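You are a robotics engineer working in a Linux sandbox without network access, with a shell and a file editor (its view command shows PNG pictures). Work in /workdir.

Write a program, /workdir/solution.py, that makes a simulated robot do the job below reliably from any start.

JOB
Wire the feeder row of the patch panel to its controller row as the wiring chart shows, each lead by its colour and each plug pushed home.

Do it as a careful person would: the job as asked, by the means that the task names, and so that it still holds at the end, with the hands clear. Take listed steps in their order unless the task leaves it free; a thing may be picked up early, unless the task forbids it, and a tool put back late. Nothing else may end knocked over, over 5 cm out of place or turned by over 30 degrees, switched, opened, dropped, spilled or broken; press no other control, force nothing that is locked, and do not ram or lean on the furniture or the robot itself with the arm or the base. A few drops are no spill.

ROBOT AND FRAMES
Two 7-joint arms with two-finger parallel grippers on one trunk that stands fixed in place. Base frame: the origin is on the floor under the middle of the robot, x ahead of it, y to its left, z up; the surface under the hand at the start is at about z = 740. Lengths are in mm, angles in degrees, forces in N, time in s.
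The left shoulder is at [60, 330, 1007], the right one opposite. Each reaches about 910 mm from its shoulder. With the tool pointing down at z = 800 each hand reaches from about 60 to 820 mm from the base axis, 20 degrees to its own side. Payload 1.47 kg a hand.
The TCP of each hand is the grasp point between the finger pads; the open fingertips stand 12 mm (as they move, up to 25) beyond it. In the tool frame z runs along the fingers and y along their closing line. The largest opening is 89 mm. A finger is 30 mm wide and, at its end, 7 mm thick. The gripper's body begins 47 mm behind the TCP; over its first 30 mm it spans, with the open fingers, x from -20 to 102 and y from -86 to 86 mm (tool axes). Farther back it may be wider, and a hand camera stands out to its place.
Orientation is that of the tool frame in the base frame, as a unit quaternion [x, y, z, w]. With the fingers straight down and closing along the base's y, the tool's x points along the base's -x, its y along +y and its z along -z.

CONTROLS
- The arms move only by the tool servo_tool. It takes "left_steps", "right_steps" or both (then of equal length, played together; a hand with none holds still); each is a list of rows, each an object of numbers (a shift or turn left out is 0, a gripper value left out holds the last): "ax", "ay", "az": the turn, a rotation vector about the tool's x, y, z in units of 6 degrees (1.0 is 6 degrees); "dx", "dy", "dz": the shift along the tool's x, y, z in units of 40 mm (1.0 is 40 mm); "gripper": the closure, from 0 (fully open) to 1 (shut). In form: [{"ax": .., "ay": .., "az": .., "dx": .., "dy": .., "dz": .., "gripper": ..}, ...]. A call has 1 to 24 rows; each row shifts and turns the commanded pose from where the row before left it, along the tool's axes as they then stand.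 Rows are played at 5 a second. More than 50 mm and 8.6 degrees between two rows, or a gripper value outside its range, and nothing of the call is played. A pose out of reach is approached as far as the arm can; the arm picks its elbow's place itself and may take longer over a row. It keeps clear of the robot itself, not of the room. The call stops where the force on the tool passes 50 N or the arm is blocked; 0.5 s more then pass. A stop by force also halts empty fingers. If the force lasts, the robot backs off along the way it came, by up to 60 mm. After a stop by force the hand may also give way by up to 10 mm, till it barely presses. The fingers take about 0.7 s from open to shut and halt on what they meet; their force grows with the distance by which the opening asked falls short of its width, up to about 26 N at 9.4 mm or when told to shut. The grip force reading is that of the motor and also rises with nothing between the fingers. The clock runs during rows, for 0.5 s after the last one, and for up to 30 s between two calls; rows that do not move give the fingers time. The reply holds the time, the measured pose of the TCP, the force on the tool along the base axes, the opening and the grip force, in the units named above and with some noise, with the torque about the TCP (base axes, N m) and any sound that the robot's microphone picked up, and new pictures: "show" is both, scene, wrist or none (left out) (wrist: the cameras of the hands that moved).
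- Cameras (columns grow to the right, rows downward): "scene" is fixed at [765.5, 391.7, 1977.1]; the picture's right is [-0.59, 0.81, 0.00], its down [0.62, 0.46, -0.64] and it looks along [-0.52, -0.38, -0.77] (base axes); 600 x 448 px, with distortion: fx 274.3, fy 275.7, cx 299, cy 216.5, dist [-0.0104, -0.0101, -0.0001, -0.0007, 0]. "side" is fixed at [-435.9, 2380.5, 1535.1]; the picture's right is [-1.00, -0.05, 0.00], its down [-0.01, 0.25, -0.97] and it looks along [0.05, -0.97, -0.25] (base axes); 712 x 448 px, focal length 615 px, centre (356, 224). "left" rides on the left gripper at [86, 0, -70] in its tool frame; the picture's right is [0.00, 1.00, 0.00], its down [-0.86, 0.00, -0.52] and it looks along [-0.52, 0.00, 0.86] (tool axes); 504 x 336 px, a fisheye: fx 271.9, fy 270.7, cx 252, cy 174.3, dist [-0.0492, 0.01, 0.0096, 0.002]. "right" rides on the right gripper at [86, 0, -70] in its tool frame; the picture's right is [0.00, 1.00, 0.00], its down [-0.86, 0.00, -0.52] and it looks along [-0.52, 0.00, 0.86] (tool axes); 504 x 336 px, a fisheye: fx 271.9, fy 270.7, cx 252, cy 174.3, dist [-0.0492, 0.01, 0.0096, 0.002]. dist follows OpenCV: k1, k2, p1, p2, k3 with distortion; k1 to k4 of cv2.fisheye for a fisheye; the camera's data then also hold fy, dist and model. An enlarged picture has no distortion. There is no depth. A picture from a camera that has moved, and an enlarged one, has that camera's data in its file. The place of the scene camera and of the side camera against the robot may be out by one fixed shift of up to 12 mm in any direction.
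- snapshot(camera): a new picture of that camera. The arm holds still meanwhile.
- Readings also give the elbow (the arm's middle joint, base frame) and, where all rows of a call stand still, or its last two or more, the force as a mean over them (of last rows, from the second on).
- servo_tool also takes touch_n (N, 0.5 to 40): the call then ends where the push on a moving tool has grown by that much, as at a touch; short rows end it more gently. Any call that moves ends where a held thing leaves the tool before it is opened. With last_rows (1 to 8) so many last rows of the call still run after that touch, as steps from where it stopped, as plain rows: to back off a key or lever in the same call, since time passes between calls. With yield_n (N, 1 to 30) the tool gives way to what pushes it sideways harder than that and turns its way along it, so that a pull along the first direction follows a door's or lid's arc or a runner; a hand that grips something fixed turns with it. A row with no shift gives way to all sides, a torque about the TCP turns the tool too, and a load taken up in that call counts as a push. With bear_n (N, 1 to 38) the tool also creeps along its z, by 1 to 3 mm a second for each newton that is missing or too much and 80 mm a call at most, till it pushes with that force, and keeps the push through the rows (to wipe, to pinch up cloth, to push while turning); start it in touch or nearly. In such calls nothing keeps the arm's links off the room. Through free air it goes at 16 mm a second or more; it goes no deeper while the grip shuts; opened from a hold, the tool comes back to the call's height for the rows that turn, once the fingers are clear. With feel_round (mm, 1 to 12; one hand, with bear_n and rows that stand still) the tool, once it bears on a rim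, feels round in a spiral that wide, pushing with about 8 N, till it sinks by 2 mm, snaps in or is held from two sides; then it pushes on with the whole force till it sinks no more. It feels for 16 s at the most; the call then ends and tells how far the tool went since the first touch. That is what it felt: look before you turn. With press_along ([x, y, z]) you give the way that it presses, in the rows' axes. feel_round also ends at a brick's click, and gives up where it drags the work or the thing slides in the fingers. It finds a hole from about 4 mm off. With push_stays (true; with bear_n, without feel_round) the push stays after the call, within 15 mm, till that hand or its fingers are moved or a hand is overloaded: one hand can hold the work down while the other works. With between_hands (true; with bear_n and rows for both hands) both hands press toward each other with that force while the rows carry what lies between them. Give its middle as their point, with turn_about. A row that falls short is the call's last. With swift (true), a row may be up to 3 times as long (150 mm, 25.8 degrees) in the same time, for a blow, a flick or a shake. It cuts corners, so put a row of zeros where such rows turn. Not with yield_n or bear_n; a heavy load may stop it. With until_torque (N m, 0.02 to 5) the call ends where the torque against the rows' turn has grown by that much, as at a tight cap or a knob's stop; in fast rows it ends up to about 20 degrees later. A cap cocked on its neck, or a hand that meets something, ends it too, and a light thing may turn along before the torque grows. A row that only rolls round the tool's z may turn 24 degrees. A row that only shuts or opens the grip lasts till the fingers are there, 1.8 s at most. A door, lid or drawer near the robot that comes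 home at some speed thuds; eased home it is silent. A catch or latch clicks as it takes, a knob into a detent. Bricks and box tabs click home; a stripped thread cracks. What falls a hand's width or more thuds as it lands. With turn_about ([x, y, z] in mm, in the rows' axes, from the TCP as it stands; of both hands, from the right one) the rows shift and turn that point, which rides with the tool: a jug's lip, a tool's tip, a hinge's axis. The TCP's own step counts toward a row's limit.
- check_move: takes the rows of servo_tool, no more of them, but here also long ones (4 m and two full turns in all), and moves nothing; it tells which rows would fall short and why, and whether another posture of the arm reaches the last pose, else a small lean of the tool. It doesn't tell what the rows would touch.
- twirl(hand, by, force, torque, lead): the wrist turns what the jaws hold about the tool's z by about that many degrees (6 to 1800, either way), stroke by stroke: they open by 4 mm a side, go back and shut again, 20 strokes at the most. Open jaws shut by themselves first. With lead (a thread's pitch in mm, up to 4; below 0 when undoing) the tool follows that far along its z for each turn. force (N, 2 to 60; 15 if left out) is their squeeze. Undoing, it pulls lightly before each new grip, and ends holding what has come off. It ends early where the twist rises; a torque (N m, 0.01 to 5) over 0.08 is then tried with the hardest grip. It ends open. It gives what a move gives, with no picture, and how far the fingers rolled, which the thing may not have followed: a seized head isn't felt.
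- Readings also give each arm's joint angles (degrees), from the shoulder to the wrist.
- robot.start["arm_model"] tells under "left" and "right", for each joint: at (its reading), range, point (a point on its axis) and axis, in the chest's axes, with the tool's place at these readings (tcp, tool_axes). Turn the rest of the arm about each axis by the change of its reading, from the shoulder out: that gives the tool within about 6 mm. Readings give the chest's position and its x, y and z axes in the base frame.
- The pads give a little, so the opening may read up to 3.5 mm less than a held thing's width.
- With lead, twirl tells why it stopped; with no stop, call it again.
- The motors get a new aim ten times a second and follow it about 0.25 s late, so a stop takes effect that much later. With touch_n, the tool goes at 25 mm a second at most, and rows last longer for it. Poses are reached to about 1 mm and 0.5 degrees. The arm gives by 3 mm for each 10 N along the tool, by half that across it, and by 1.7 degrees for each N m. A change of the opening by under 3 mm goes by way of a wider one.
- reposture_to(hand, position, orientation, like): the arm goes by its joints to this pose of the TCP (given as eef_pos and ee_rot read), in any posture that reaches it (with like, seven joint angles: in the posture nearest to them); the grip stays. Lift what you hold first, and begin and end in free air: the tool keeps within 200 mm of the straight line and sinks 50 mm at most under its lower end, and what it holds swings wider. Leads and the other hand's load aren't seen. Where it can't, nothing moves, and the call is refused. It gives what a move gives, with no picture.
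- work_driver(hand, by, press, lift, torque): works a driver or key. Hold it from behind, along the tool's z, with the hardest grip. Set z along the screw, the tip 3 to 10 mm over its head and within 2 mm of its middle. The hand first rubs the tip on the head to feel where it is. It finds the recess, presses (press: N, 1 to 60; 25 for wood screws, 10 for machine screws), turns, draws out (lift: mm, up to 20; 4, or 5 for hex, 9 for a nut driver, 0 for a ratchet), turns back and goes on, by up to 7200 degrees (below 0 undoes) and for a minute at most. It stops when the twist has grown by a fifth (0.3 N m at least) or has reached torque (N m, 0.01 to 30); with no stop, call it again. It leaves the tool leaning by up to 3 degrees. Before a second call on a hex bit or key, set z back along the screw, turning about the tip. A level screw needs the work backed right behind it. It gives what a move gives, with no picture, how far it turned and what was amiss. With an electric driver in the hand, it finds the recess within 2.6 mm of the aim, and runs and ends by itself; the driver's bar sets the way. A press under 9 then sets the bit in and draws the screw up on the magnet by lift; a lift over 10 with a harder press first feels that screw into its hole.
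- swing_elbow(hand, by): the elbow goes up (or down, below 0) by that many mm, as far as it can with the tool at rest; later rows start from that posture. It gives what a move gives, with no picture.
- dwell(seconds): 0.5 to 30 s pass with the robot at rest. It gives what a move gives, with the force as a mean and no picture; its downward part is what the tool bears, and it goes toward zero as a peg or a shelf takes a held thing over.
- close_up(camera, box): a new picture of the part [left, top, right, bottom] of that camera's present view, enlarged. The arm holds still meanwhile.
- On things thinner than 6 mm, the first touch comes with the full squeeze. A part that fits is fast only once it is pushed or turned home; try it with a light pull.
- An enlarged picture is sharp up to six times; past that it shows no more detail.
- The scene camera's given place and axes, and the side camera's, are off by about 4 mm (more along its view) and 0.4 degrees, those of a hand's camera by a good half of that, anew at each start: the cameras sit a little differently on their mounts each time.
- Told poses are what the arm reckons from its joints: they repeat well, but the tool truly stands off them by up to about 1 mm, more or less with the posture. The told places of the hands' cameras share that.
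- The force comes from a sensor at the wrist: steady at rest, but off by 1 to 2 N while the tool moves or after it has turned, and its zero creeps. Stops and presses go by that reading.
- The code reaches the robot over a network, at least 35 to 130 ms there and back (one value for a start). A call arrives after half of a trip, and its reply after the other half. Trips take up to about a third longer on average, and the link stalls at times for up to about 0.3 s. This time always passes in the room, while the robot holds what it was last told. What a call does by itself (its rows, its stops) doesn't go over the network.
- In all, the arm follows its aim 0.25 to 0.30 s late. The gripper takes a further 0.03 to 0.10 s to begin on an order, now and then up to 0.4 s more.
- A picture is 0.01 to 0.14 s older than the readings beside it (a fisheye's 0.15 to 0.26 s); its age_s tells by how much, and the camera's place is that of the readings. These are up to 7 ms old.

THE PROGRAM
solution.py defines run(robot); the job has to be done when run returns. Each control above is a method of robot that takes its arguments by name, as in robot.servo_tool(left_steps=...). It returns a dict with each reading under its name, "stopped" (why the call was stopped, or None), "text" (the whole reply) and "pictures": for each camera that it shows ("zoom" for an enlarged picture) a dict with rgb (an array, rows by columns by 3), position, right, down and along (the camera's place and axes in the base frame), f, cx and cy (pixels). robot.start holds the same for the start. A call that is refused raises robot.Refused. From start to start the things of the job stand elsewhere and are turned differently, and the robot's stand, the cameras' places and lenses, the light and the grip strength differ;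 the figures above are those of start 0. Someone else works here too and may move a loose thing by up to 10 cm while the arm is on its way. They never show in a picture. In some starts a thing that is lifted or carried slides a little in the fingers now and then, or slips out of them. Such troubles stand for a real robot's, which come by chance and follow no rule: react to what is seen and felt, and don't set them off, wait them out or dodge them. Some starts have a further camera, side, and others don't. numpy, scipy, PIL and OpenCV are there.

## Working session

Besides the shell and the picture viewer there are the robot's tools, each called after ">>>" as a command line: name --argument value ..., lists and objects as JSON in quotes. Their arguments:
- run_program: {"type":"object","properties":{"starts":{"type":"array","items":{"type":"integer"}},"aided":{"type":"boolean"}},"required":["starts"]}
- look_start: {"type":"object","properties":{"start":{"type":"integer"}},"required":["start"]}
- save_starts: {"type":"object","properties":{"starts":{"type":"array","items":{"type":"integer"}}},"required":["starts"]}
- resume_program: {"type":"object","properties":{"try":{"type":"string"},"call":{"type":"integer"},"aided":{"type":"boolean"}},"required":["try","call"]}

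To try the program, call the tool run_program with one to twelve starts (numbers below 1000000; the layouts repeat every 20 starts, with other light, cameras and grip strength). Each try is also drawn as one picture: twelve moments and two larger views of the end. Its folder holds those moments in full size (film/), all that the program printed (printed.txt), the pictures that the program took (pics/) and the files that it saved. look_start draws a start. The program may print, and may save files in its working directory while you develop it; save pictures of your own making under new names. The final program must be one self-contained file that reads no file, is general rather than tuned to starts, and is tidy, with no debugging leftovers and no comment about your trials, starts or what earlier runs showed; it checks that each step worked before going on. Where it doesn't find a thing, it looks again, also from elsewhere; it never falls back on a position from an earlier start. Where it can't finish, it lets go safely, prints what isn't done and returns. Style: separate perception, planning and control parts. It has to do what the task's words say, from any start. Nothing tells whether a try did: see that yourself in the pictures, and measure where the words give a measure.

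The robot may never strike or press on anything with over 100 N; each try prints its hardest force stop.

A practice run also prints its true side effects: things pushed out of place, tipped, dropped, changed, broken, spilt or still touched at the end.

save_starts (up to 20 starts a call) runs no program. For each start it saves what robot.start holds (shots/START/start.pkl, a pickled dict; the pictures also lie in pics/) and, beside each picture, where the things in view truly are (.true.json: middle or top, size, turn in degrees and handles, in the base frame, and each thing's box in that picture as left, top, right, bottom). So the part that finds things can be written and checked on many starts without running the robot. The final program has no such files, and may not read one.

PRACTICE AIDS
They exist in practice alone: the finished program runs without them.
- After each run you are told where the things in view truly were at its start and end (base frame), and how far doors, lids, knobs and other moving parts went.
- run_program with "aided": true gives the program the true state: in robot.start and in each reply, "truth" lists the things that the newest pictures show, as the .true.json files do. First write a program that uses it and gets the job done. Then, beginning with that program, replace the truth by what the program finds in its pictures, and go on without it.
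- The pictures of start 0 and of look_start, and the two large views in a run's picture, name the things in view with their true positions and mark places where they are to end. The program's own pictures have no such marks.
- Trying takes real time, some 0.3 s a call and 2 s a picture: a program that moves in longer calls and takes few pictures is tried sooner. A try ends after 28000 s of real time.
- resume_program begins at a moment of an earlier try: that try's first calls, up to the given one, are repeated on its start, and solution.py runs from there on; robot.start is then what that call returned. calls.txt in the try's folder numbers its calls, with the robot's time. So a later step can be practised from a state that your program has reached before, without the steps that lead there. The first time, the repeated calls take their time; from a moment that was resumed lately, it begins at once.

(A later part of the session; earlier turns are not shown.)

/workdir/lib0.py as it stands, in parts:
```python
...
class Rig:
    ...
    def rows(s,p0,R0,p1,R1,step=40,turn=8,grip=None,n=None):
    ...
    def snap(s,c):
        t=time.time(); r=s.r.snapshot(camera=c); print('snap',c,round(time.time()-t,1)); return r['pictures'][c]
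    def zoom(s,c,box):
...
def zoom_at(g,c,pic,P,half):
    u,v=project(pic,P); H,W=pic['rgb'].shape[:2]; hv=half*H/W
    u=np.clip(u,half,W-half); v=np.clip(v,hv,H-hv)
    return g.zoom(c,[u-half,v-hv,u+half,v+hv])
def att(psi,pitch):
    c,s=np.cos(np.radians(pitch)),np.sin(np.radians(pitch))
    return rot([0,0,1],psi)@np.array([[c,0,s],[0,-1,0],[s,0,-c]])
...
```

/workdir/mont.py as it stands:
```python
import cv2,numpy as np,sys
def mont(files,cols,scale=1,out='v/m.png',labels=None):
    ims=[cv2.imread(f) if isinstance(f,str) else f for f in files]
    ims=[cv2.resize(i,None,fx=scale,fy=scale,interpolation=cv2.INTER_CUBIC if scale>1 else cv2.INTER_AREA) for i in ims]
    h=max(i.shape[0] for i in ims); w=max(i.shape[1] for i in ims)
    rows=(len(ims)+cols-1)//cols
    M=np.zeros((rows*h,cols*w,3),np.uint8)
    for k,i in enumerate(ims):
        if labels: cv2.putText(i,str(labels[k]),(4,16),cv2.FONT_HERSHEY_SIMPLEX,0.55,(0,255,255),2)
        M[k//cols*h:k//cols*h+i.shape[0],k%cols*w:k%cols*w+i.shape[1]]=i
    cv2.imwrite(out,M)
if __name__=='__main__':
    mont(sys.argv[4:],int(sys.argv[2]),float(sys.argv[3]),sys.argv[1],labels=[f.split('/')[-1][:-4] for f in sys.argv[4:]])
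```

```bash
cd /workdir; cat > lib1.py <<'E'
from collections import namedtuple
Pose=namedtuple('Pose','p yaw pitch')
def at(point,ref,yaw,pitch): return Pose(np.asarray(point,float)-att(yaw,pitch)@np.asarray(ref,float),yaw,pitch)
class Two:
    def __init__(s,robot):
        s.r=robot; s.last=robot.start; s.yaw={'left':170.,'right':170.}
    def frame(s,h): return np.array(s.last[h+'_eef_pos'],float),Rot.from_quat(s.last[h+'_ee_rot']).as_matrix()
    def pose(s,h):
        p,R=s.frame(h); y=R[:,1]; a=np.degrees(np.arctan2(y[0],-y[1])); a=s.yaw[h]+(a-s.yaw[h]+180)%360-180
        return Pose(p,a,np.degrees(np.arctan2(R[2,0],-R[2,2])))
    def move(s,step=35,turn=7.5,grip={},opts={},**legs):
        legs={h:([l] if isinstance(l,Pose) else l) for h,l in legs.items()}
        cur={h:s.pose(h) for h in legs}; fr={h:s.frame(h) for h in legs}; rows={h:[] for h in legs}
        for k in range(len(next(iter(legs.values())))):
            n=max(max(1,int(np.ceil(max(np.linalg.norm(l[k].p-cur[h].p)/step,np.hypot(l[k].yaw-cur[h].yaw,l[k].pitch-cur[h].pitch)/turn)))) for h,l in legs.items())
            for h,l in legs.items():
                for i in range(1,n+1):
                    q=[a+(b-a)*i/n for a,b in zip(cur[h],l[k])]; R=att(q[1],q[2]); p0,R0=fr[h]
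                    d=R0.T@(q[0]-p0)/40; a=Rot.from_matrix(R0.T@R).as_rotvec(degrees=True)/6
                    r=dict(zip(('dx','dy','dz','ax','ay','az'),map(float,[*d,*a])))
                    if h in grip: r['gripper']=1-grip[h]/88.8
                    rows[h].append(r); fr[h]=(q[0],R)
                cur[h]=l[k]
        N=len(next(iter(rows.values())))
        for i in range(0,N,24):
            s.call({h:r[i:i+24] for h,r in rows.items()},**opts)
            if s.last['stopped']: break
        for h in legs:
            s.yaw[h]=cur[h].yaw; e=s.frame(h)[0]-cur[h].p
            if np.linalg.norm(e)>4: print('     ERR',h,e)
    def call(s,rows,**kw):
        t=time.time(); l=s.last=s.r.servo_tool(**{h+'_steps':r for h,r in rows.items()},**kw)
        for h in rows: print(f"[{h} n={len(rows[h])} t={l['time']} real={time.time()-t:.1f}] pos={l[h+'_eef_pos']} F={l[h+'_wrist_force']} op={l[h+'_opening']} J={l[h+'_joint angles']}")
        extra=[x for x in l['text'].split('\n') if not x.startswith(('left_','right_','time','chest','left joints','right joints'))]
        if extra: print('    ',extra)
    def grip(s,h,w): s.call({h:[{'gripper':1-w/88.8}]})
    def snap(s,c): s.shot=s.r.snapshot(camera=c); return s.shot['pictures'][c]
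    def zoom(s,c,box): s.shot=s.r.close_up(camera=c,box=[int(b) for b in box]); return s.shot['pictures']['zoom']
E
cat > body.py <<'E'
def plugs(l,name):
    t=l.get('truth'); t=t['things'] if isinstance(t,dict) else t
    return [x for x in t if x['name']==name+' plug']
OWN={'left':1,'right':-1}; OTHER={'left':'right','right':'left'}
TIP=np.array([0,0,25.])+(12.5+16)*np.array([np.sin(np.radians(35)),0,np.cos(np.radians(35))])
def grab(g,h,col,where):
    s=OWN[h]
    g.move(**{h:at(np.array(where)+[0,s*55,0],TIP,90*s,-35)},grip={h:36})
    prev=None
    for i in range(8):
        g.r.dwell(seconds=2); pic=g.snap(h)
        c=np.array(min(plugs(g.shot,col),key=lambda x:x['centre'][2])['centre']); print('hang',c,plugs(g.shot,col))
        if prev is not None and np.linalg.norm(c-prev)<1.5: break
        prev=c
    zoom_at(g,h,pic,c,60)
    tip=c-[0,0,27]
    g.move(**{h:at(tip+[0,s*35,0],TIP,90*s,-35)})
    zoom_at(g,h,g.snap(h),c,60)
    g.move(**{h:at(tip,TIP,90*s,-35)},step=10)
    g.snap(h)
    g.grip(h,0)
    g.zoom(h,[192,130,312,250])
def insert(g,h,sock,yaw):
    g.move(**{h:at(sock+[0,0,8],TIP,yaw,-35)},step=25)
    g.snap(h); g.zoom(h,[192,120,312,240])
    p,R=g.frame(h)
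    g.call({h:[{}]*3},bear_n=14,feel_round=5,press_along=list(R.T@[0,0,-1]))
    g.grip(h,26); q=g.pose(h)
    g.move(**{h:q._replace(p=q.p-70*att(q.yaw,q.pitch)[:,2])},step=20)
def run(robot):
    g=Two(robot); side=robot.start['pictures']['side']; X=470
    g.move(left=Pose(np.array([430,300,1000.]),90,0),right=Pose(np.array([430,-250,1000.]),0,0))
    for col,A,i,j,pick in (('blue','left',0,1,0),('red','right',1,0,0),('green','left',2,3,0),('yellow','right',4,2,0),('white','right',6,4,0)):
        print('=====',col)
        B=OTHER[A]; s=OWN[A]
        pl=plugs(robot.start,col)[pick]; g.snap(A)
        pl=min(plugs(g.shot,col) or [pl],key=lambda x:np.linalg.norm(np.subtract(x['centre'],pl['centre']))); c=np.array(pl['centre'])
        want={'blue':180,'green':90}.get(col,-90); psi=want+(pl['yaw']+90-want+90)%180-90
        c=c-4*att(psi,0)[:,0]
        g.move(**{A:[Pose(np.array([c[0],c[1],950]),psi,0),Pose(np.array([c[0],c[1],830]),psi,0)]},grip={A:27})
        g.snap(A)
        g.move(**{A:Pose(np.array([c[0],c[1],766.5]),psi,0)},step=15)
        g.grip(A,0)
        g.move(**{A:[Pose(np.array([c[0],c[1],1070]),psi,0),Pose(np.array([X,40+s*60,1080]),90*s,0)]},step=25)
        grab(g,B,col,[X,40,780])
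        qa,qb=g.pose(A),g.pose(B)
        g.move(**{A:[Pose(np.array([X,40+s*90,940]),90*s,-15),Pose(np.array([X,40+s*25,850]),90*s,-35)],B:[Pose(np.array([X,40-s*90,940]),-90*s,-15),Pose(np.array([X,40-s*65,1050]),-90*s,0)]},step=25)
        g.snap(A); g.snap('scene')
        g.grip(A,40)
        grab(g,A,col,[X,40,780])
        f=np.array([291.5,245-45*i,780]); cc=np.array([357.5,245-45*j,780])
        g.move(left=at([X,130,920],TIP,90,-35),right=at([X,-30,920],TIP,-90,-35),step=25)
        zoom_at(g,'side',side,[X,40,930],70)
        g.move(left=at(f+[130,80,150],TIP,20,-35),right=at(f+[0,0,150],TIP,-90,-35),step=25)
        g.move(left=at(f+[130,80,90],TIP,20,-35),right=at(f+[0,0,60],TIP,-90,-35),step=25)
        zoom_at(g,'side',side,f+[50,0,100],70)
        insert(g,'right',f,-90)
        g.move(right=Pose(np.array([400,-250,1000.]),-90,0))
        g.move(left=at(cc+[10,0,70],TIP,10,-35),step=25)
        insert(g,'left',cc,10)
        g.move(left=Pose(np.array([420,120,1000.]),10,0))
        g.snap('left')
        g.move(left=Pose(np.array([450,380,1000.]),90,0))
        zoom_at(g,'side',side,[330,110,850],45)
E
cat lib0.py lib1.py body.py > solution.py
```

```text
(no output)
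```

>>> run_program --starts '[0]' --aided true

```text
start 0: the program ran to its end; ended at 414 s after 300 calls; force stops 0; side effects: none; picture: runs/009_start0/film.png
truly, at the start (base frame, mm): red lead middle [511.0, -37.0, 743.0]; red plug middle [489.0, -123.0, 747.0], turned 153.0 degrees; red plug middle [454.0, -104.0, 747.0], turned 153.0 degrees; blue lead middle [397.0, 375.0, 743.0]; blue plug middle [333.0, 346.0, 747.0], turned 100.0 degrees; blue plug middle [326.0, 385.0, 747.0], turned 100.0 degrees; yellow lead middle [607.0, -57.0, 743.0]; yellow plug middle [577.0, -134.0, 747.0], turned 145.0 degrees; yellow plug middle [544.0, -111.0, 747.0], turned 145.0 degrees; green lead middle [439.0, 330.0, 743.0]; green plug middle [433.0, 418.0, 747.0], turned -9.0 degrees; green plug middle [473.0, 412.0, 747.0], turned -9.0 degrees; white lead middle [532.0, 254.0, 744.0]; white plug middle [524.0, 167.0, 747.0], turned 163.0 degrees; white plug middle [486.0, 178.0, 747.0], turned 162.0 degrees; orange lead middle [363.0, -167.0, 743.0]
truly, at the end (base frame, mm): red lead middle [385.0, 183.0, 796.0]; red plug middle [292.0, 200.0, 791.0], turned 174.0 degrees; red plug middle [500.0, 200.0, 747.0], turned 154.0 degrees; blue lead middle [328.0, 273.0, 808.0]; blue plug middle [365.0, 206.0, 789.0], turned -55.0 degrees; blue plug middle [292.0, 245.0, 796.0], turned 169.0 degrees; yellow lead middle [360.0, 91.0, 835.0]; yellow plug middle [292.0, 65.0, 797.0], turned -157.0 degrees; yellow plug middle [358.0, 155.0, 798.0], turned -75.0 degrees; green lead middle [329.0, 175.0, 830.0]; green plug middle [358.0, 110.0, 791.0], turned -84.0 degrees; green plug middle [292.0, 155.0, 796.0], turned -167.0 degrees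; white lead middle [566.0, 77.0, 744.0]; white plug middle [467.0, 27.0, 748.0], turned 113.0 degrees; white plug middle [534.0, 183.0, 749.0], turned 35.0 degrees; orange lead middle [363.0, -167.0, 743.0]
t=378.9 real=3.2] pos=[291.2, -39.3, 979.4] F=[-0.4, -1.3, 0.1] op=0.0 J=[-112.3, 40.3, 153.8, 157.9, 14.1, 35.1, 123.6]
[left n=4 t=380.3 real=1.4] pos=[435.7, 60.0, 918.7] F=[-1.7, 0.3, 0.3] op=0.0 J=[-35.4, 62.3, 86.1, 98.8, -28.4, 89.5, 78.2]
[right n=4 t=380.3 real=1.4] pos=[291.5, -39.0, 888.7] F=[0.0, -1.6, -0.2] op=0.0 J=[-98.3, 30.9, 139.2, 165.0, 22.2, 16.5, 110.8]
[right n=3 t=381.9 real=1.6] pos=[292.2, -39.3, 837.9] F=[-0.7, -1.4, 0.0] op=0.0 J=[-76.7, 25.0, 121.7, 164.5, 46.7, 5.5, 86.9]
[right n=3 t=385.0 real=3.1] pos=[292.6, -39.4, 808.6] F=[-0.4, -1.5, 1.3] op=0.0 J=[-56.1, 25.9, 104.0, 160.7, 68.0, -0.5, 65.3]
     ['the right tool went since the first touch: [0.2, 0.0, 0.1]', 'stops so far: 1', 'stopped in row 3 (right hand): the arm was blocked (hand on something outside); the commanded pose is now the measured one']
[right n=1 t=386.2 real=1.1] pos=[292.9, -39.1, 808.9] F=[0.8, -0.8, 2.5] op=25.6 J=[-56.3, 25.9, 104.1, 160.7, 67.9, -0.4, 65.3]
     ['stops so far: 1']
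[right n=4 t=387.7 real=1.3] pos=[291.7, -80.2, 865.2] F=[-0.4, -1.6, -0.2] op=26.0 J=[-110.7, 30.7, 145.9, 169.0, 38.4, 18.9, 91.2]
     ['stops so far: 1']
[right n=7 t=389.7 real=2.1] pos=[401.4, -249.7, 1000.8] F=[-0.6, -0.6, 0.6] op=26.0 J=[-134.5, 27.6, 152.7, 134.4, -13.0, 71.2, 115.4]
     ['stops so far: 1']
[left n=3 t=390.9 real=1.0] pos=[381.3, 68.3, 899.2] F=[-1.9, 0.1, 0.3] op=0.0 J=[-38.8, 62.9, 88.5, 109.2, -30.5, 88.8, 74.2]
     ['stops so far: 1']
[left n=3 t=392.1 real=1.7] pos=[372.0, 66.9, 837.0] F=[-1.7, 0.0, 0.4] op=0.0 J=[-37.9, 66.0, 82.4, 113.7, -35.3, 82.1, 73.7]
     ['stops so far: 1']
[left n=3 t=405.7 real=30.4] pos=[372.2, 77.5, 810.2] F=[-4.5, -1.8, 8.7] op=0.0 J=[-37.9, 65.2, 78.2, 114.9, -35.6, 79.3, 69.8]
     ['the left tool went since the first touch: [0.7, 10.8, -0.7]', 'stops so far: 1']
[left n=1 t=407.6 real=4.8] pos=[372.0, 77.6, 811.5] F=[-2.2, 1.0, 2.2] op=25.6 J=[-38.0, 65.0, 78.4, 114.9, -35.4, 79.4, 69.7]
     ['stops so far: 1']
[left n=4 t=409.0 real=3.7] pos=[413.1, 85.3, 864.1] F=[-2.4, -0.1, 0.5] op=26.0 J=[-36.3, 62.3, 81.2, 104.8, -31.3, 88.3, 67.6]
     ['stops so far: 1']
     ERR left [ 0.9   1.6  -4.38]
[left n=5 t=410.6 real=3.3] pos=[419.4, 120.0, 1000.1] F=[-2.9, 0.5, 0.6] op=26.0 J=[-62.1, 46.2, 113.4, 120.5, -42.0, 84.1, 75.0]
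     ['stops so far: 1']
[left n=11 t=413.5 real=3.1] pos=[450.3, 380.4, 999.7] F=[-1.9, 0.2, 0.7] op=26.0 J=[-104.5, 47.7, 117.6, 124.5, -41.0, 84.6, 118.3]
     ['stops so far: 1']
```

```bash
cd /workdir; grep -E "=====|ERR|heard|stopped|reach|short|op=(0\.0|1[0-9]\.)" runs/009_start0/printed.txt | grep -E "=====|ERR|heard|stopped|reach|short|n=1 " | cut -c1-230; python3 - <<'E'
import glob,json,cv2
from mont import mont
f=[x for x in sorted(glob.glob('runs/009_start0/pics/*_zoom.png')) if cv2.imread(x).shape[1]>600]
print(len(f)); mont(f[:12],3,0.8,'v/a.png',[x.split('/')[-1][:-4] for x in f[:12]])
E
```

```text
===== blue
[left n=1 t=13.1 real=2.7] pos=[337.7, 346.5, 766.7] F=[0.4, 0.3, -0.2] op=14.0 J=[-65.9, -21.9, 73.9, 164.8, 45.5, 29.7, 155.2]
[right n=1 t=32.7 real=2.4] pos=[459.4, 32.2, 849.1] F=[-0.5, -1.1, -0.2] op=14.0 J=[21.1, 15.1, 15.4, 126.2, 56.1, 29.7, 77.7]
[left n=1 t=47.4 real=2.4] pos=[456.1, 43.5, 845.9] F=[-1.7, 0.3, 0.0] op=14.0 J=[-33.2, 17.1, 62.1, 136.1, 41.6, 25.2, 79.5]
     ['the right tool went since the first touch: [1.0, -1.8, -11.0]', 'stopped in row 3 (right hand): it sank and bears again, or is held from two sides; the commanded pose is now the measured one']
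===== red
[right n=1 t=105.7 real=1.6] pos=[491.4, -119.7, 766.5] F=[-0.4, -0.9, 0.2] op=14.0 J=[-0.8, 23.7, 26.4, 126.0, -18.7, 33.8, 156.2]
[left n=1 t=121.8 real=2.3] pos=[468.2, 59.3, 826.8] F=[-1.5, 0.2, 0.1] op=14.0 J=[-35.0, 22.9, 61.5, 135.9, 33.7, 21.7, 81.6]
[right n=1 t=136.4 real=2.4] pos=[469.7, 32.0, 836.5] F=[-0.6, -1.5, -0.1] op=14.0 J=[-6.5, 23.0, 44.1, 126.7, 40.6, 20.8, 86.2]
     ['the right tool went since the first touch: [0.2, -0.2, -6.3]', 'heard: snap', 'stopped in row 3 (right hand): it sank and bears again, or is held from two sides; the commanded pose is now the measured one']
     ERR left [-2.93  0.54 -3.31]
     ['heard: thud']
===== green
[left n=1 t=188.3 real=1.5] pos=[436.1, 411.8, 765.8] F=[-2.0, 0.3, 0.6] op=14.0 J=[-56.8, 11.1, 42.1, 146.5, -17.5, 25.9, 98.5]
     ERR left [0.7 2.7 2.9]
[right n=1 t=206.3 real=1.6] pos=[473.9, 29.9, 830.9] F=[-0.6, -1.4, -0.2] op=14.0 J=[-27.9, 38.9, 62.6, 128.1, -7.8, 16.0, 120.6]
[left n=1 t=220.7 real=1.7] pos=[463.0, 43.6, 836.4] F=[-1.3, 0.2, -0.1] op=14.0 J=[-36.7, 23.8, 65.1, 135.8, 29.4, 21.4, 87.3]
     ['the right tool went since the first touch: [-0.3, -1.5, -10.7]', 'stopped in row 3 (right hand): it sank and bears again, or is held from two sides; the commanded pose is now the measured one']
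     ['the left tool went since the first touch: [0.6, -0.5, -6.8]', 'heard: snap', 'stopped in row 3 (left hand): it sank and bears again, or is held from two sides; the commanded pose is now the measured one']
===== yellow
[right n=1 t=259.9 real=1.1] pos=[579.2, -130.5, 766.1] F=[-0.2, -0.6, 0.1] op=14.0 J=[-121.9, -41.5, 138.3, 105.9, 37.0, 47.1, 122.2]
[left n=1 t=278.8 real=1.3] pos=[468.7, 58.7, 834.9] F=[-1.6, -0.1, 0.3] op=14.0 J=[-49.0, 35.9, 72.7, 137.3, -1.8, 19.3, 108.0]
[right n=1 t=293.3 real=1.6] pos=[475.3, 33.5, 838.3] F=[-0.6, -1.3, -0.2] op=14.0 J=[-111.7, -22.4, 143.4, 121.4, 72.9, 43.0, 68.4]
     ['the right tool went since the first touch: [0.4, -2.7, -11.0]', 'stopped in row 3 (right hand): it sank and bears again, or is held from two sides; the commanded pose is now the measured one']
     ['the left tool went since the first touch: [5.8, 0.1, -9.9]', 'stopped in row 3 (left hand): it sank and bears again, or is held from two sides; the commanded pose is now the measured one']
===== white
[right n=1 t=342.3 real=1.1] pos=[526.1, 169.5, 766.3] F=[-0.3, -1.0, 0.0] op=14.0 J=[-114.1, -62.1, 146.1, 63.0, 33.5, 63.9, 140.4]
     ['right hand out of reach, approached as far as the arm can: row 10 (row 10: the arm is stretched; short by 9.0 mm and 0.0 degrees)']
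     ERR right [ 55.5 188.6 -87.8]
[left n=1 t=358.0 real=1.8] pos=[508.2, 238.8, 782.7] F=[-1.7, 0.1, 0.3] op=0.0 J=[-73.4, 57.0, 70.1, 131.2, -31.9, 35.5, 106.2]
[right n=1 t=373.5 real=2.1] pos=[460.5, 4.9, 772.2] F=[-0.4, -1.9, 1.9] op=0.0 J=[-104.7, -32.2, 134.7, 125.3, 88.8, 47.9, 54.2]
     ['the right tool went since the first touch: [0.2, 0.0, 0.1]', 'stops so far: 1', 'stopped in row 3 (right hand): the arm was blocked (hand on something outside); the commanded pose is now the measured one']
     ERR left [ 0.9   1.6  -4.38]
15
```

View /workdir/v/a.png

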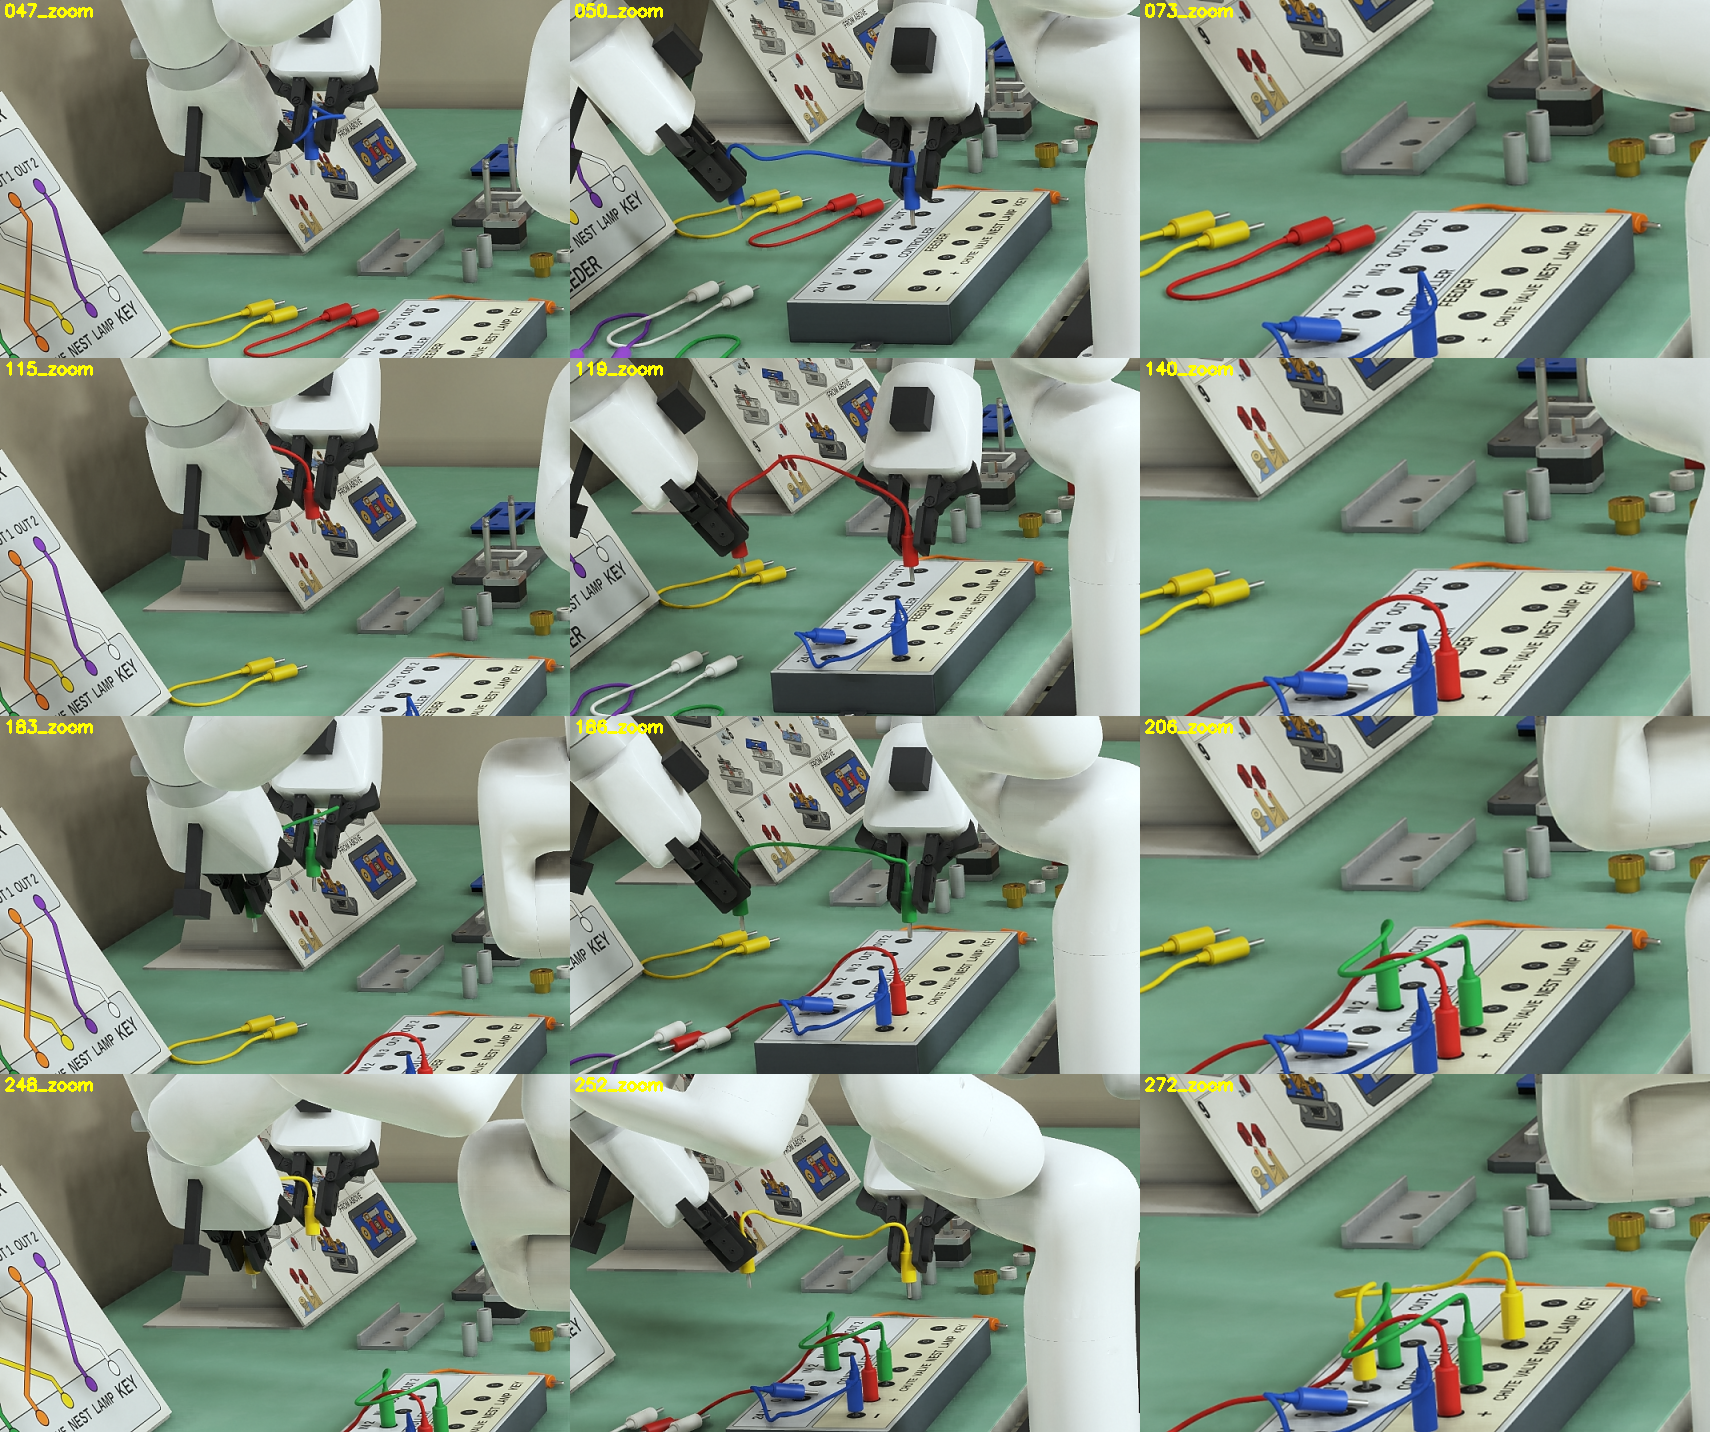

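```bash
cd /workdir; ls; ls runs; cat lib0.py lib1.py body.py tools.py mont.py show.sh log.sh
```

```text
body.py
lib0.py
lib1.py
log.sh
mont.py
pics
runs
shots
show.sh
solution.py
start0
tools.py
v
002_start0
003_start0
004_start0
005_start0
006_start0
007_start0
008_start0
008_start18
008_start4
009_start0
import numpy as np, cv2, time, os, pickle
np.set_printoptions(suppress=True,precision=2)
from scipy.spatial.transform import Rotation as Rot
DOWN=np.array([[-1.,0,0],[0,1,0],[0,0,-1]])
def unit(v): v=np.asarray(v,float); return v/np.linalg.norm(v)
def rot(axis,deg): return Rot.from_rotvec(unit(axis)*np.radians(deg)).as_matrix()
class Rig:
    def __init__(s,robot):
        s.r=robot; s.last=robot.start; s.n=0
    def pose(s,h):
        return np.array(s.last[h+'_eef_pos'],float),Rot.from_quat(s.last[h+'_ee_rot']).as_matrix()
    def rows(s,p0,R0,p1,R1,step=40,turn=8,grip=None,n=None):
        rv=Rot.from_matrix(R0.T@R1).as_rotvec()
        n=n or max(1,int(np.ceil(max(np.linalg.norm(p1-p0)/step,np.degrees(np.linalg.norm(rv))/turn))))
        out=[]
        for i in range(n):
            R=R0@Rot.from_rotvec(rv*i/n).as_matrix()
            d=R.T@(p1-p0)/n/40; a=np.degrees(rv)/n/6
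            r=dict(dx=d[0],dy=d[1],dz=d[2],ax=a[0],ay=a[1],az=a[2])
            r={k:float(v) for k,v in r.items()}
            if grip is not None: r['gripper']=float(grip)
            out.append(r)
        return out
    def play(s,h,rows,**kw):
        for i in range(0,len(rows),24):
            t=time.time()
            s.last=s.r.servo_tool(**{h+'_steps':rows[i:i+24]},**kw)
            l=s.last
            print(f"[{h} n={len(rows[i:i+24])} t={l['time']} real={time.time()-t:.1f}] pos={l[h+'_eef_pos']} F={l[h+'_wrist_force']} T={l[h+'_ft_torque']} op={l[h+'_opening']} g={l[h+'_grasp_force']} J={l[h+'_joint angles']} stop={l['stopped']}")
            extra=[x for x in l['text'].split('\n') if not x.startswith(('left_','right_','time','chest','left joints','right joints'))]
            if extra: print('    ',extra)
            if s.last['stopped']: break
        return s.last
    def go(s,h,p,R=None,step=40,turn=8,grip=None,**kw):
        p0,R0=s.pose(h); R=R0 if R is None else R; p=np.array(p,float)
        s.play(h,s.rows(p0,R0,p,R,step,turn,grip),**kw)
        p1,R1=s.pose(h)
        print('     err',np.round(p1-p,1),round(np.degrees(Rot.from_matrix(R.T@R1).magnitude()),2))
    def grip(s,h,g): return s.play(h,[{'gripper':float(g)}])
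    def snap(s,c):
        t=time.time(); r=s.r.snapshot(camera=c); print('snap',c,round(time.time()-t,1)); return r['pictures'][c]
    def zoom(s,c,box):
        t=time.time(); r=s.r.close_up(camera=c,box=[int(b) for b in box]); print('zoom',c,round(time.time()-t,1)); return r['pictures']['zoom']
def project(pic,P):
    P=np.asarray(P,float); d=P-np.asarray(pic['position'])
    x=d@np.asarray(pic['right']); y=d@np.asarray(pic['down']); z=d@np.asarray(pic['along'])
    fy=pic.get('fy',pic['f'])
    if pic.get('model')=='fisheye':
        r=np.hypot(x,y)+1e-9; th=np.arctan2(r,z); k=pic['dist']
        td=th*(1+k[0]*th**2+k[1]*th**4+k[2]*th**6+k[3]*th**8)
        u,v=x/r*td,y/r*td
    else:
        u,v=x/z,y/z
        if pic.get('model')=='radial':
            k1,k2,p1,p2,k3=pic['dist']; r2=u*u+v*v; g=1+k1*r2+k2*r2**2+k3*r2**3
            u,v=u*g+2*p1*u*v+p2*(r2+2*u*u), v*g+p1*(r2+2*v*v)+2*p2*u*v
    return np.stack([pic['cx']+pic['f']*u,pic['cy']+fy*v],-1)
def zoom_at(g,c,pic,P,half):
    u,v=project(pic,P); H,W=pic['rgb'].shape[:2]; hv=half*H/W
    u=np.clip(u,half,W-half); v=np.clip(v,hv,H-hv)
    return g.zoom(c,[u-half,v-hv,u+half,v+hv])
def att(psi,pitch):
    c,s=np.cos(np.radians(pitch)),np.sin(np.radians(pitch))
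    return rot([0,0,1],psi)@np.array([[c,0,s],[0,-1,0],[s,0,-c]])
class Hand:
    def __init__(s,g,h):
        s.g,s.h=g,h; s.sync()
    def sync(s):
        s.p,s.R=s.g.pose(s.h); y=s.R[:,1]
        s.psi=np.degrees(np.arctan2(y[0],-y[1]));
        if s.psi<-170: s.psi+=360
        s.pitch=np.degrees(np.arctan2(s.R[2,0],-s.R[2,2]))
    def go(s,P,psi=None,pitch=None,ref=(0,0,0),step=40,turn=8,grip=None,**kw):
        psi=s.psi if psi is None else psi; pitch=s.pitch if pitch is None else pitch
        ref=np.array(ref,float); P0=s.p+s.R@ref; P=np.array(P,float)
        n=max(1,int(np.ceil(max(np.linalg.norm(P-P0)/step,np.hypot(psi-s.psi,pitch-s.pitch)/turn))))
        rows=[]; p,R=s.p,s.R
        for i in range(1,n+1):
            k=i/n; R1=att(s.psi+(psi-s.psi)*k,s.pitch+(pitch-s.pitch)*k); p1=P0+(P-P0)*k-R1@ref
            rows+=s.g.rows(p,R,p1,R1,grip=grip,n=1); p,R=p1,R1
        s.p,s.R,s.psi,s.pitch=p,R,psi,pitch
        l=s.g.play(s.h,rows,**kw)
        pm,Rm=s.g.pose(s.h)
        print('     ref at',np.round(pm+Rm@ref,1),'err',np.round(pm-p,1),round(np.degrees(Rot.from_matrix(R.T@Rm).magnitude()),2))
        if l['stopped'] or np.linalg.norm(pm-p)>5: s.sync()
from collections import namedtuple
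Pose=namedtuple('Pose','p yaw pitch')
def at(point,ref,yaw,pitch): return Pose(np.asarray(point,float)-att(yaw,pitch)@np.asarray(ref,float),yaw,pitch)
class Two:
    def __init__(s,robot):
        s.r=robot; s.last=robot.start; s.yaw={'left':170.,'right':170.}
    def frame(s,h): return np.array(s.last[h+'_eef_pos'],float),Rot.from_quat(s.last[h+'_ee_rot']).as_matrix()
    def pose(s,h):
        p,R=s.frame(h); y=R[:,1]; a=np.degrees(np.arctan2(y[0],-y[1])); a=s.yaw[h]+(a-s.yaw[h]+180)%360-180
        return Pose(p,a,np.degrees(np.arctan2(R[2,0],-R[2,2])))
    def move(s,step=35,turn=7.5,grip={},opts={},**legs):
        legs={h:([l] if isinstance(l,Pose) else l) for h,l in legs.items()}
        cur={h:s.pose(h) for h in legs}; fr={h:s.frame(h) for h in legs}; rows={h:[] for h in legs}
        for k in range(len(next(iter(legs.values())))):
            n=max(max(1,int(np.ceil(max(np.linalg.norm(l[k].p-cur[h].p)/step,np.hypot(l[k].yaw-cur[h].yaw,l[k].pitch-cur[h].pitch)/turn)))) for h,l in legs.items())
            for h,l in legs.items():
                for i in range(1,n+1):
                    q=[a+(b-a)*i/n for a,b in zip(cur[h],l[k])]; R=att(q[1],q[2]); p0,R0=fr[h]
                    d=R0.T@(q[0]-p0)/40; a=Rot.from_matrix(R0.T@R).as_rotvec(degrees=True)/6
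                    r=dict(zip(('dx','dy','dz','ax','ay','az'),map(float,[*d,*a])))
                    if h in grip: r['gripper']=1-grip[h]/88.8
                    rows[h].append(r); fr[h]=(q[0],R)
                cur[h]=l[k]
        N=len(next(iter(rows.values())))
        for i in range(0,N,24):
            s.call({h:r[i:i+24] for h,r in rows.items()},**opts)
            if s.last['stopped']: break
        for h in legs:
            s.yaw[h]=cur[h].yaw; e=s.frame(h)[0]-cur[h].p
            if np.linalg.norm(e)>4: print('     ERR',h,e)
    def call(s,rows,**kw):
        t=time.time(); l=s.last=s.r.servo_tool(**{h+'_steps':r for h,r in rows.items()},**kw)
        for h in rows: print(f"[{h} n={len(rows[h])} t={l['time']} real={time.time()-t:.1f}] pos={l[h+'_eef_pos']} F={l[h+'_wrist_force']} op={l[h+'_opening']} J={l[h+'_joint angles']}")
        extra=[x for x in l['text'].split('\n') if not x.startswith(('left_','right_','time','chest','left joints','right joints'))]
        if extra: print('    ',extra)
    def grip(s,h,w): s.call({h:[{'gripper':1-w/88.8}]})
    def snap(s,c): s.shot=s.r.snapshot(camera=c); return s.shot['pictures'][c]
    def zoom(s,c,box): s.shot=s.r.close_up(camera=c,box=[int(b) for b in box]); return s.shot['pictures']['zoom']
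def plugs(l,name):
    t=l.get('truth'); t=t['things'] if isinstance(t,dict) else t
    return [x for x in t if x['name']==name+' plug']
OWN={'left':1,'right':-1}; OTHER={'left':'right','right':'left'}
TIP=np.array([0,0,25.])+(12.5+16)*np.array([np.sin(np.radians(35)),0,np.cos(np.radians(35))])
def grab(g,h,col,where):
    s=OWN[h]
    g.move(**{h:at(np.array(where)+[0,s*55,0],TIP,90*s,-35)},grip={h:36})
    prev=None
    for i in range(8):
        g.r.dwell(seconds=2); pic=g.snap(h)
        c=np.array(min(plugs(g.shot,col),key=lambda x:x['centre'][2])['centre']); print('hang',c,plugs(g.shot,col))
        if prev is not None and np.linalg.norm(c-prev)<1.5: break
        prev=c
    zoom_at(g,h,pic,c,60)
    tip=c-[0,0,27]
    g.move(**{h:at(tip+[0,s*35,0],TIP,90*s,-35)})
    zoom_at(g,h,g.snap(h),c,60)
    g.move(**{h:at(tip,TIP,90*s,-35)},step=10)
    g.snap(h)
    g.grip(h,0)
    g.zoom(h,[192,130,312,250])
def insert(g,h,sock,yaw):
    g.move(**{h:at(sock+[0,0,8],TIP,yaw,-35)},step=25)
    g.snap(h); g.zoom(h,[192,120,312,240])
    p,R=g.frame(h)
    g.call({h:[{}]*3},bear_n=14,feel_round=5,press_along=list(R.T@[0,0,-1]))
    g.grip(h,26); q=g.pose(h)
    g.move(**{h:q._replace(p=q.p-70*att(q.yaw,q.pitch)[:,2])},step=20)
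def run(robot):
    g=Two(robot); side=robot.start['pictures']['side']; X=470
    g.move(left=Pose(np.array([430,300,1000.]),90,0),right=Pose(np.array([430,-250,1000.]),0,0))
    for col,A,i,j,pick in (('blue','left',0,1,0),('red','right',1,0,0),('green','left',2,3,0),('yellow','right',4,2,0),('white','right',6,4,0)):
        print('=====',col)
        B=OTHER[A]; s=OWN[A]
        pl=plugs(robot.start,col)[pick]; g.snap(A)
        pl=min(plugs(g.shot,col) or [pl],key=lambda x:np.linalg.norm(np.subtract(x['centre'],pl['centre']))); c=np.array(pl['centre'])
        want={'blue':180,'green':90}.get(col,-90); psi=want+(pl['yaw']+90-want+90)%180-90
        c=c-4*att(psi,0)[:,0]
        g.move(**{A:[Pose(np.array([c[0],c[1],950]),psi,0),Pose(np.array([c[0],c[1],830]),psi,0)]},grip={A:27})
        g.snap(A)
        g.move(**{A:Pose(np.array([c[0],c[1],766.5]),psi,0)},step=15)
        g.grip(A,0)
        g.move(**{A:[Pose(np.array([c[0],c[1],1070]),psi,0),Pose(np.array([X,40+s*60,1080]),90*s,0)]},step=25)
        grab(g,B,col,[X,40,780])
        qa,qb=g.pose(A),g.pose(B)
        g.move(**{A:[Pose(np.array([X,40+s*90,940]),90*s,-15),Pose(np.array([X,40+s*25,850]),90*s,-35)],B:[Pose(np.array([X,40-s*90,940]),-90*s,-15),Pose(np.array([X,40-s*65,1050]),-90*s,0)]},step=25)
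        g.snap(A); g.snap('scene')
        g.grip(A,40)
        grab(g,A,col,[X,40,780])
        f=np.array([291.5,245-45*i,780]); cc=np.array([357.5,245-45*j,780])
        g.move(left=at([X,130,920],TIP,90,-35),right=at([X,-30,920],TIP,-90,-35),step=25)
        zoom_at(g,'side',side,[X,40,930],70)
        g.move(left=at(f+[130,80,150],TIP,20,-35),right=at(f+[0,0,150],TIP,-90,-35),step=25)
        g.move(left=at(f+[130,80,90],TIP,20,-35),right=at(f+[0,0,60],TIP,-90,-35),step=25)
        zoom_at(g,'side',side,f+[50,0,100],70)
        insert(g,'right',f,-90)
        g.move(right=Pose(np.array([400,-250,1000.]),-90,0))
        g.move(left=at(cc+[10,0,70],TIP,10,-35),step=25)
        insert(g,'left',cc,10)
        g.move(left=Pose(np.array([420,120,1000.]),10,0))
        g.snap('left')
        g.move(left=Pose(np.array([450,380,1000.]),90,0))
        zoom_at(g,'side',side,[330,110,850],45)
import json,cv2,numpy as np
from lib0 import *
def load(path):
    path=path.replace('.png','').replace('.json','')
    p=json.load(open(path+'.json')); p={k:(np.array(v) if isinstance(v,list) else v) for k,v in p.items()}
    p['rgb']=cv2.imread(path+'.png')[:,:,::-1].copy(); return p
def ray(pic,uv):
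    uv=np.asarray(uv,float); x=(uv[...,0]-pic['cx'])/pic['f']; y=(uv[...,1]-pic['cy'])/pic.get('fy',pic['f']); z=np.ones_like(x)
    if pic.get('model')=='fisheye':
        td=np.hypot(x,y)+1e-9; th=td.copy(); k=pic['dist']
        for _ in range(10): th=td/(1+k[0]*th**2+k[1]*th**4+k[2]*th**6+k[3]*th**8)
        x,y,z=x/td*np.sin(th),y/td*np.sin(th),np.cos(th)
    d=x[...,None]*pic['right']+y[...,None]*pic['down']+z[...,None]*pic['along']
    return d/np.linalg.norm(d,axis=-1,keepdims=True)
def tri(obs):
    A=np.zeros((3,3));b=np.zeros(3)
    for pic,uv in obs:
        d=ray(pic,uv); M=np.eye(3)-np.outer(d,d); A+=M; b+=M@pic['position']
    return np.linalg.solve(A,b)
def onz(pic,uv,z):
    d=ray(pic,uv); return pic['position']+d*((z-pic['position'][2])/d[...,2])[...,None]
def ortho(pic,z,x0,x1,y0,y1,s=2):
    xs=np.arange(x0,x1,1/s); ys=np.arange(y0,y1,1/s)
    P=np.stack(np.broadcast_arrays(xs[:,None],ys[None,:],z),-1)
    uv=project(pic,P).astype(np.float32)
    return cv2.remap(pic['rgb'],uv[...,0],uv[...,1],cv2.INTER_CUBIC)
import cv2,numpy as np,sys
def mont(files,cols,scale=1,out='v/m.png',labels=None):
    ims=[cv2.imread(f) if isinstance(f,str) else f for f in files]
    ims=[cv2.resize(i,None,fx=scale,fy=scale,interpolation=cv2.INTER_CUBIC if scale>1 else cv2.INTER_AREA) for i in ims]
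    h=max(i.shape[0] for i in ims); w=max(i.shape[1] for i in ims)
    rows=(len(ims)+cols-1)//cols
    M=np.zeros((rows*h,cols*w,3),np.uint8)
    for k,i in enumerate(ims):
        if labels: cv2.putText(i,str(labels[k]),(4,16),cv2.FONT_HERSHEY_SIMPLEX,0.55,(0,255,255),2)
        M[k//cols*h:k//cols*h+i.shape[0],k%cols*w:k%cols*w+i.shape[1]]=i
    cv2.imwrite(out,M)
if __name__=='__main__':
    mont(sys.argv[4:],int(sys.argv[2]),float(sys.argv[3]),sys.argv[1],labels=[f.split('/')[-1][:-4] for f in sys.argv[4:]])
#!/bin/bash
# show.sh run cols scale [from] [to]
python3 - "$@" <<'P'
import sys,glob,os,cv2
from mont import mont
d=sorted(glob.glob('runs/%03d_*'%int(sys.argv[1])))[0]; a=int(sys.argv[4]) if len(sys.argv)>4 else 1; b=int(sys.argv[5]) if len(sys.argv)>5 else 10**9
f=sorted([x for x in glob.glob(d+'/pics/*.png') if a<=int(os.path.basename(x).split('_')[0])<=b],key=lambda x:int(os.path.basename(x).split('_')[0]))
ims=[cv2.imread(x) for x in f]; ims=[cv2.resize(i,None,fx=min(1,504/i.shape[1]),fy=min(1,504/i.shape[1]),interpolation=cv2.INTER_AREA) for i in ims]
ims=[cv2.resize(i,None,fx=min(1,400/i.shape[0]),fy=min(1,400/i.shape[0]),interpolation=cv2.INTER_AREA) for i in ims]
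mont(ims,int(sys.argv[2]),float(sys.argv[3]),'v/a.png',[os.path.basename(x)[:-4] for x in f])
P
grep -v -E '^(zoom|snap)' runs/$(printf %03d $1)_*/printed.txt | sed -E 's/J=\[[^]]*\]//; s/real=[0-9.]*//; s/pos=\[[^]]*\]//; s/stop=None//; s/T=\[[^]]*\]//' | tr -d '\n' | sed -E 's/\[(left|right)/\n/g; s/=====/\n=====/g' | cut -c1-${2:-140}
```

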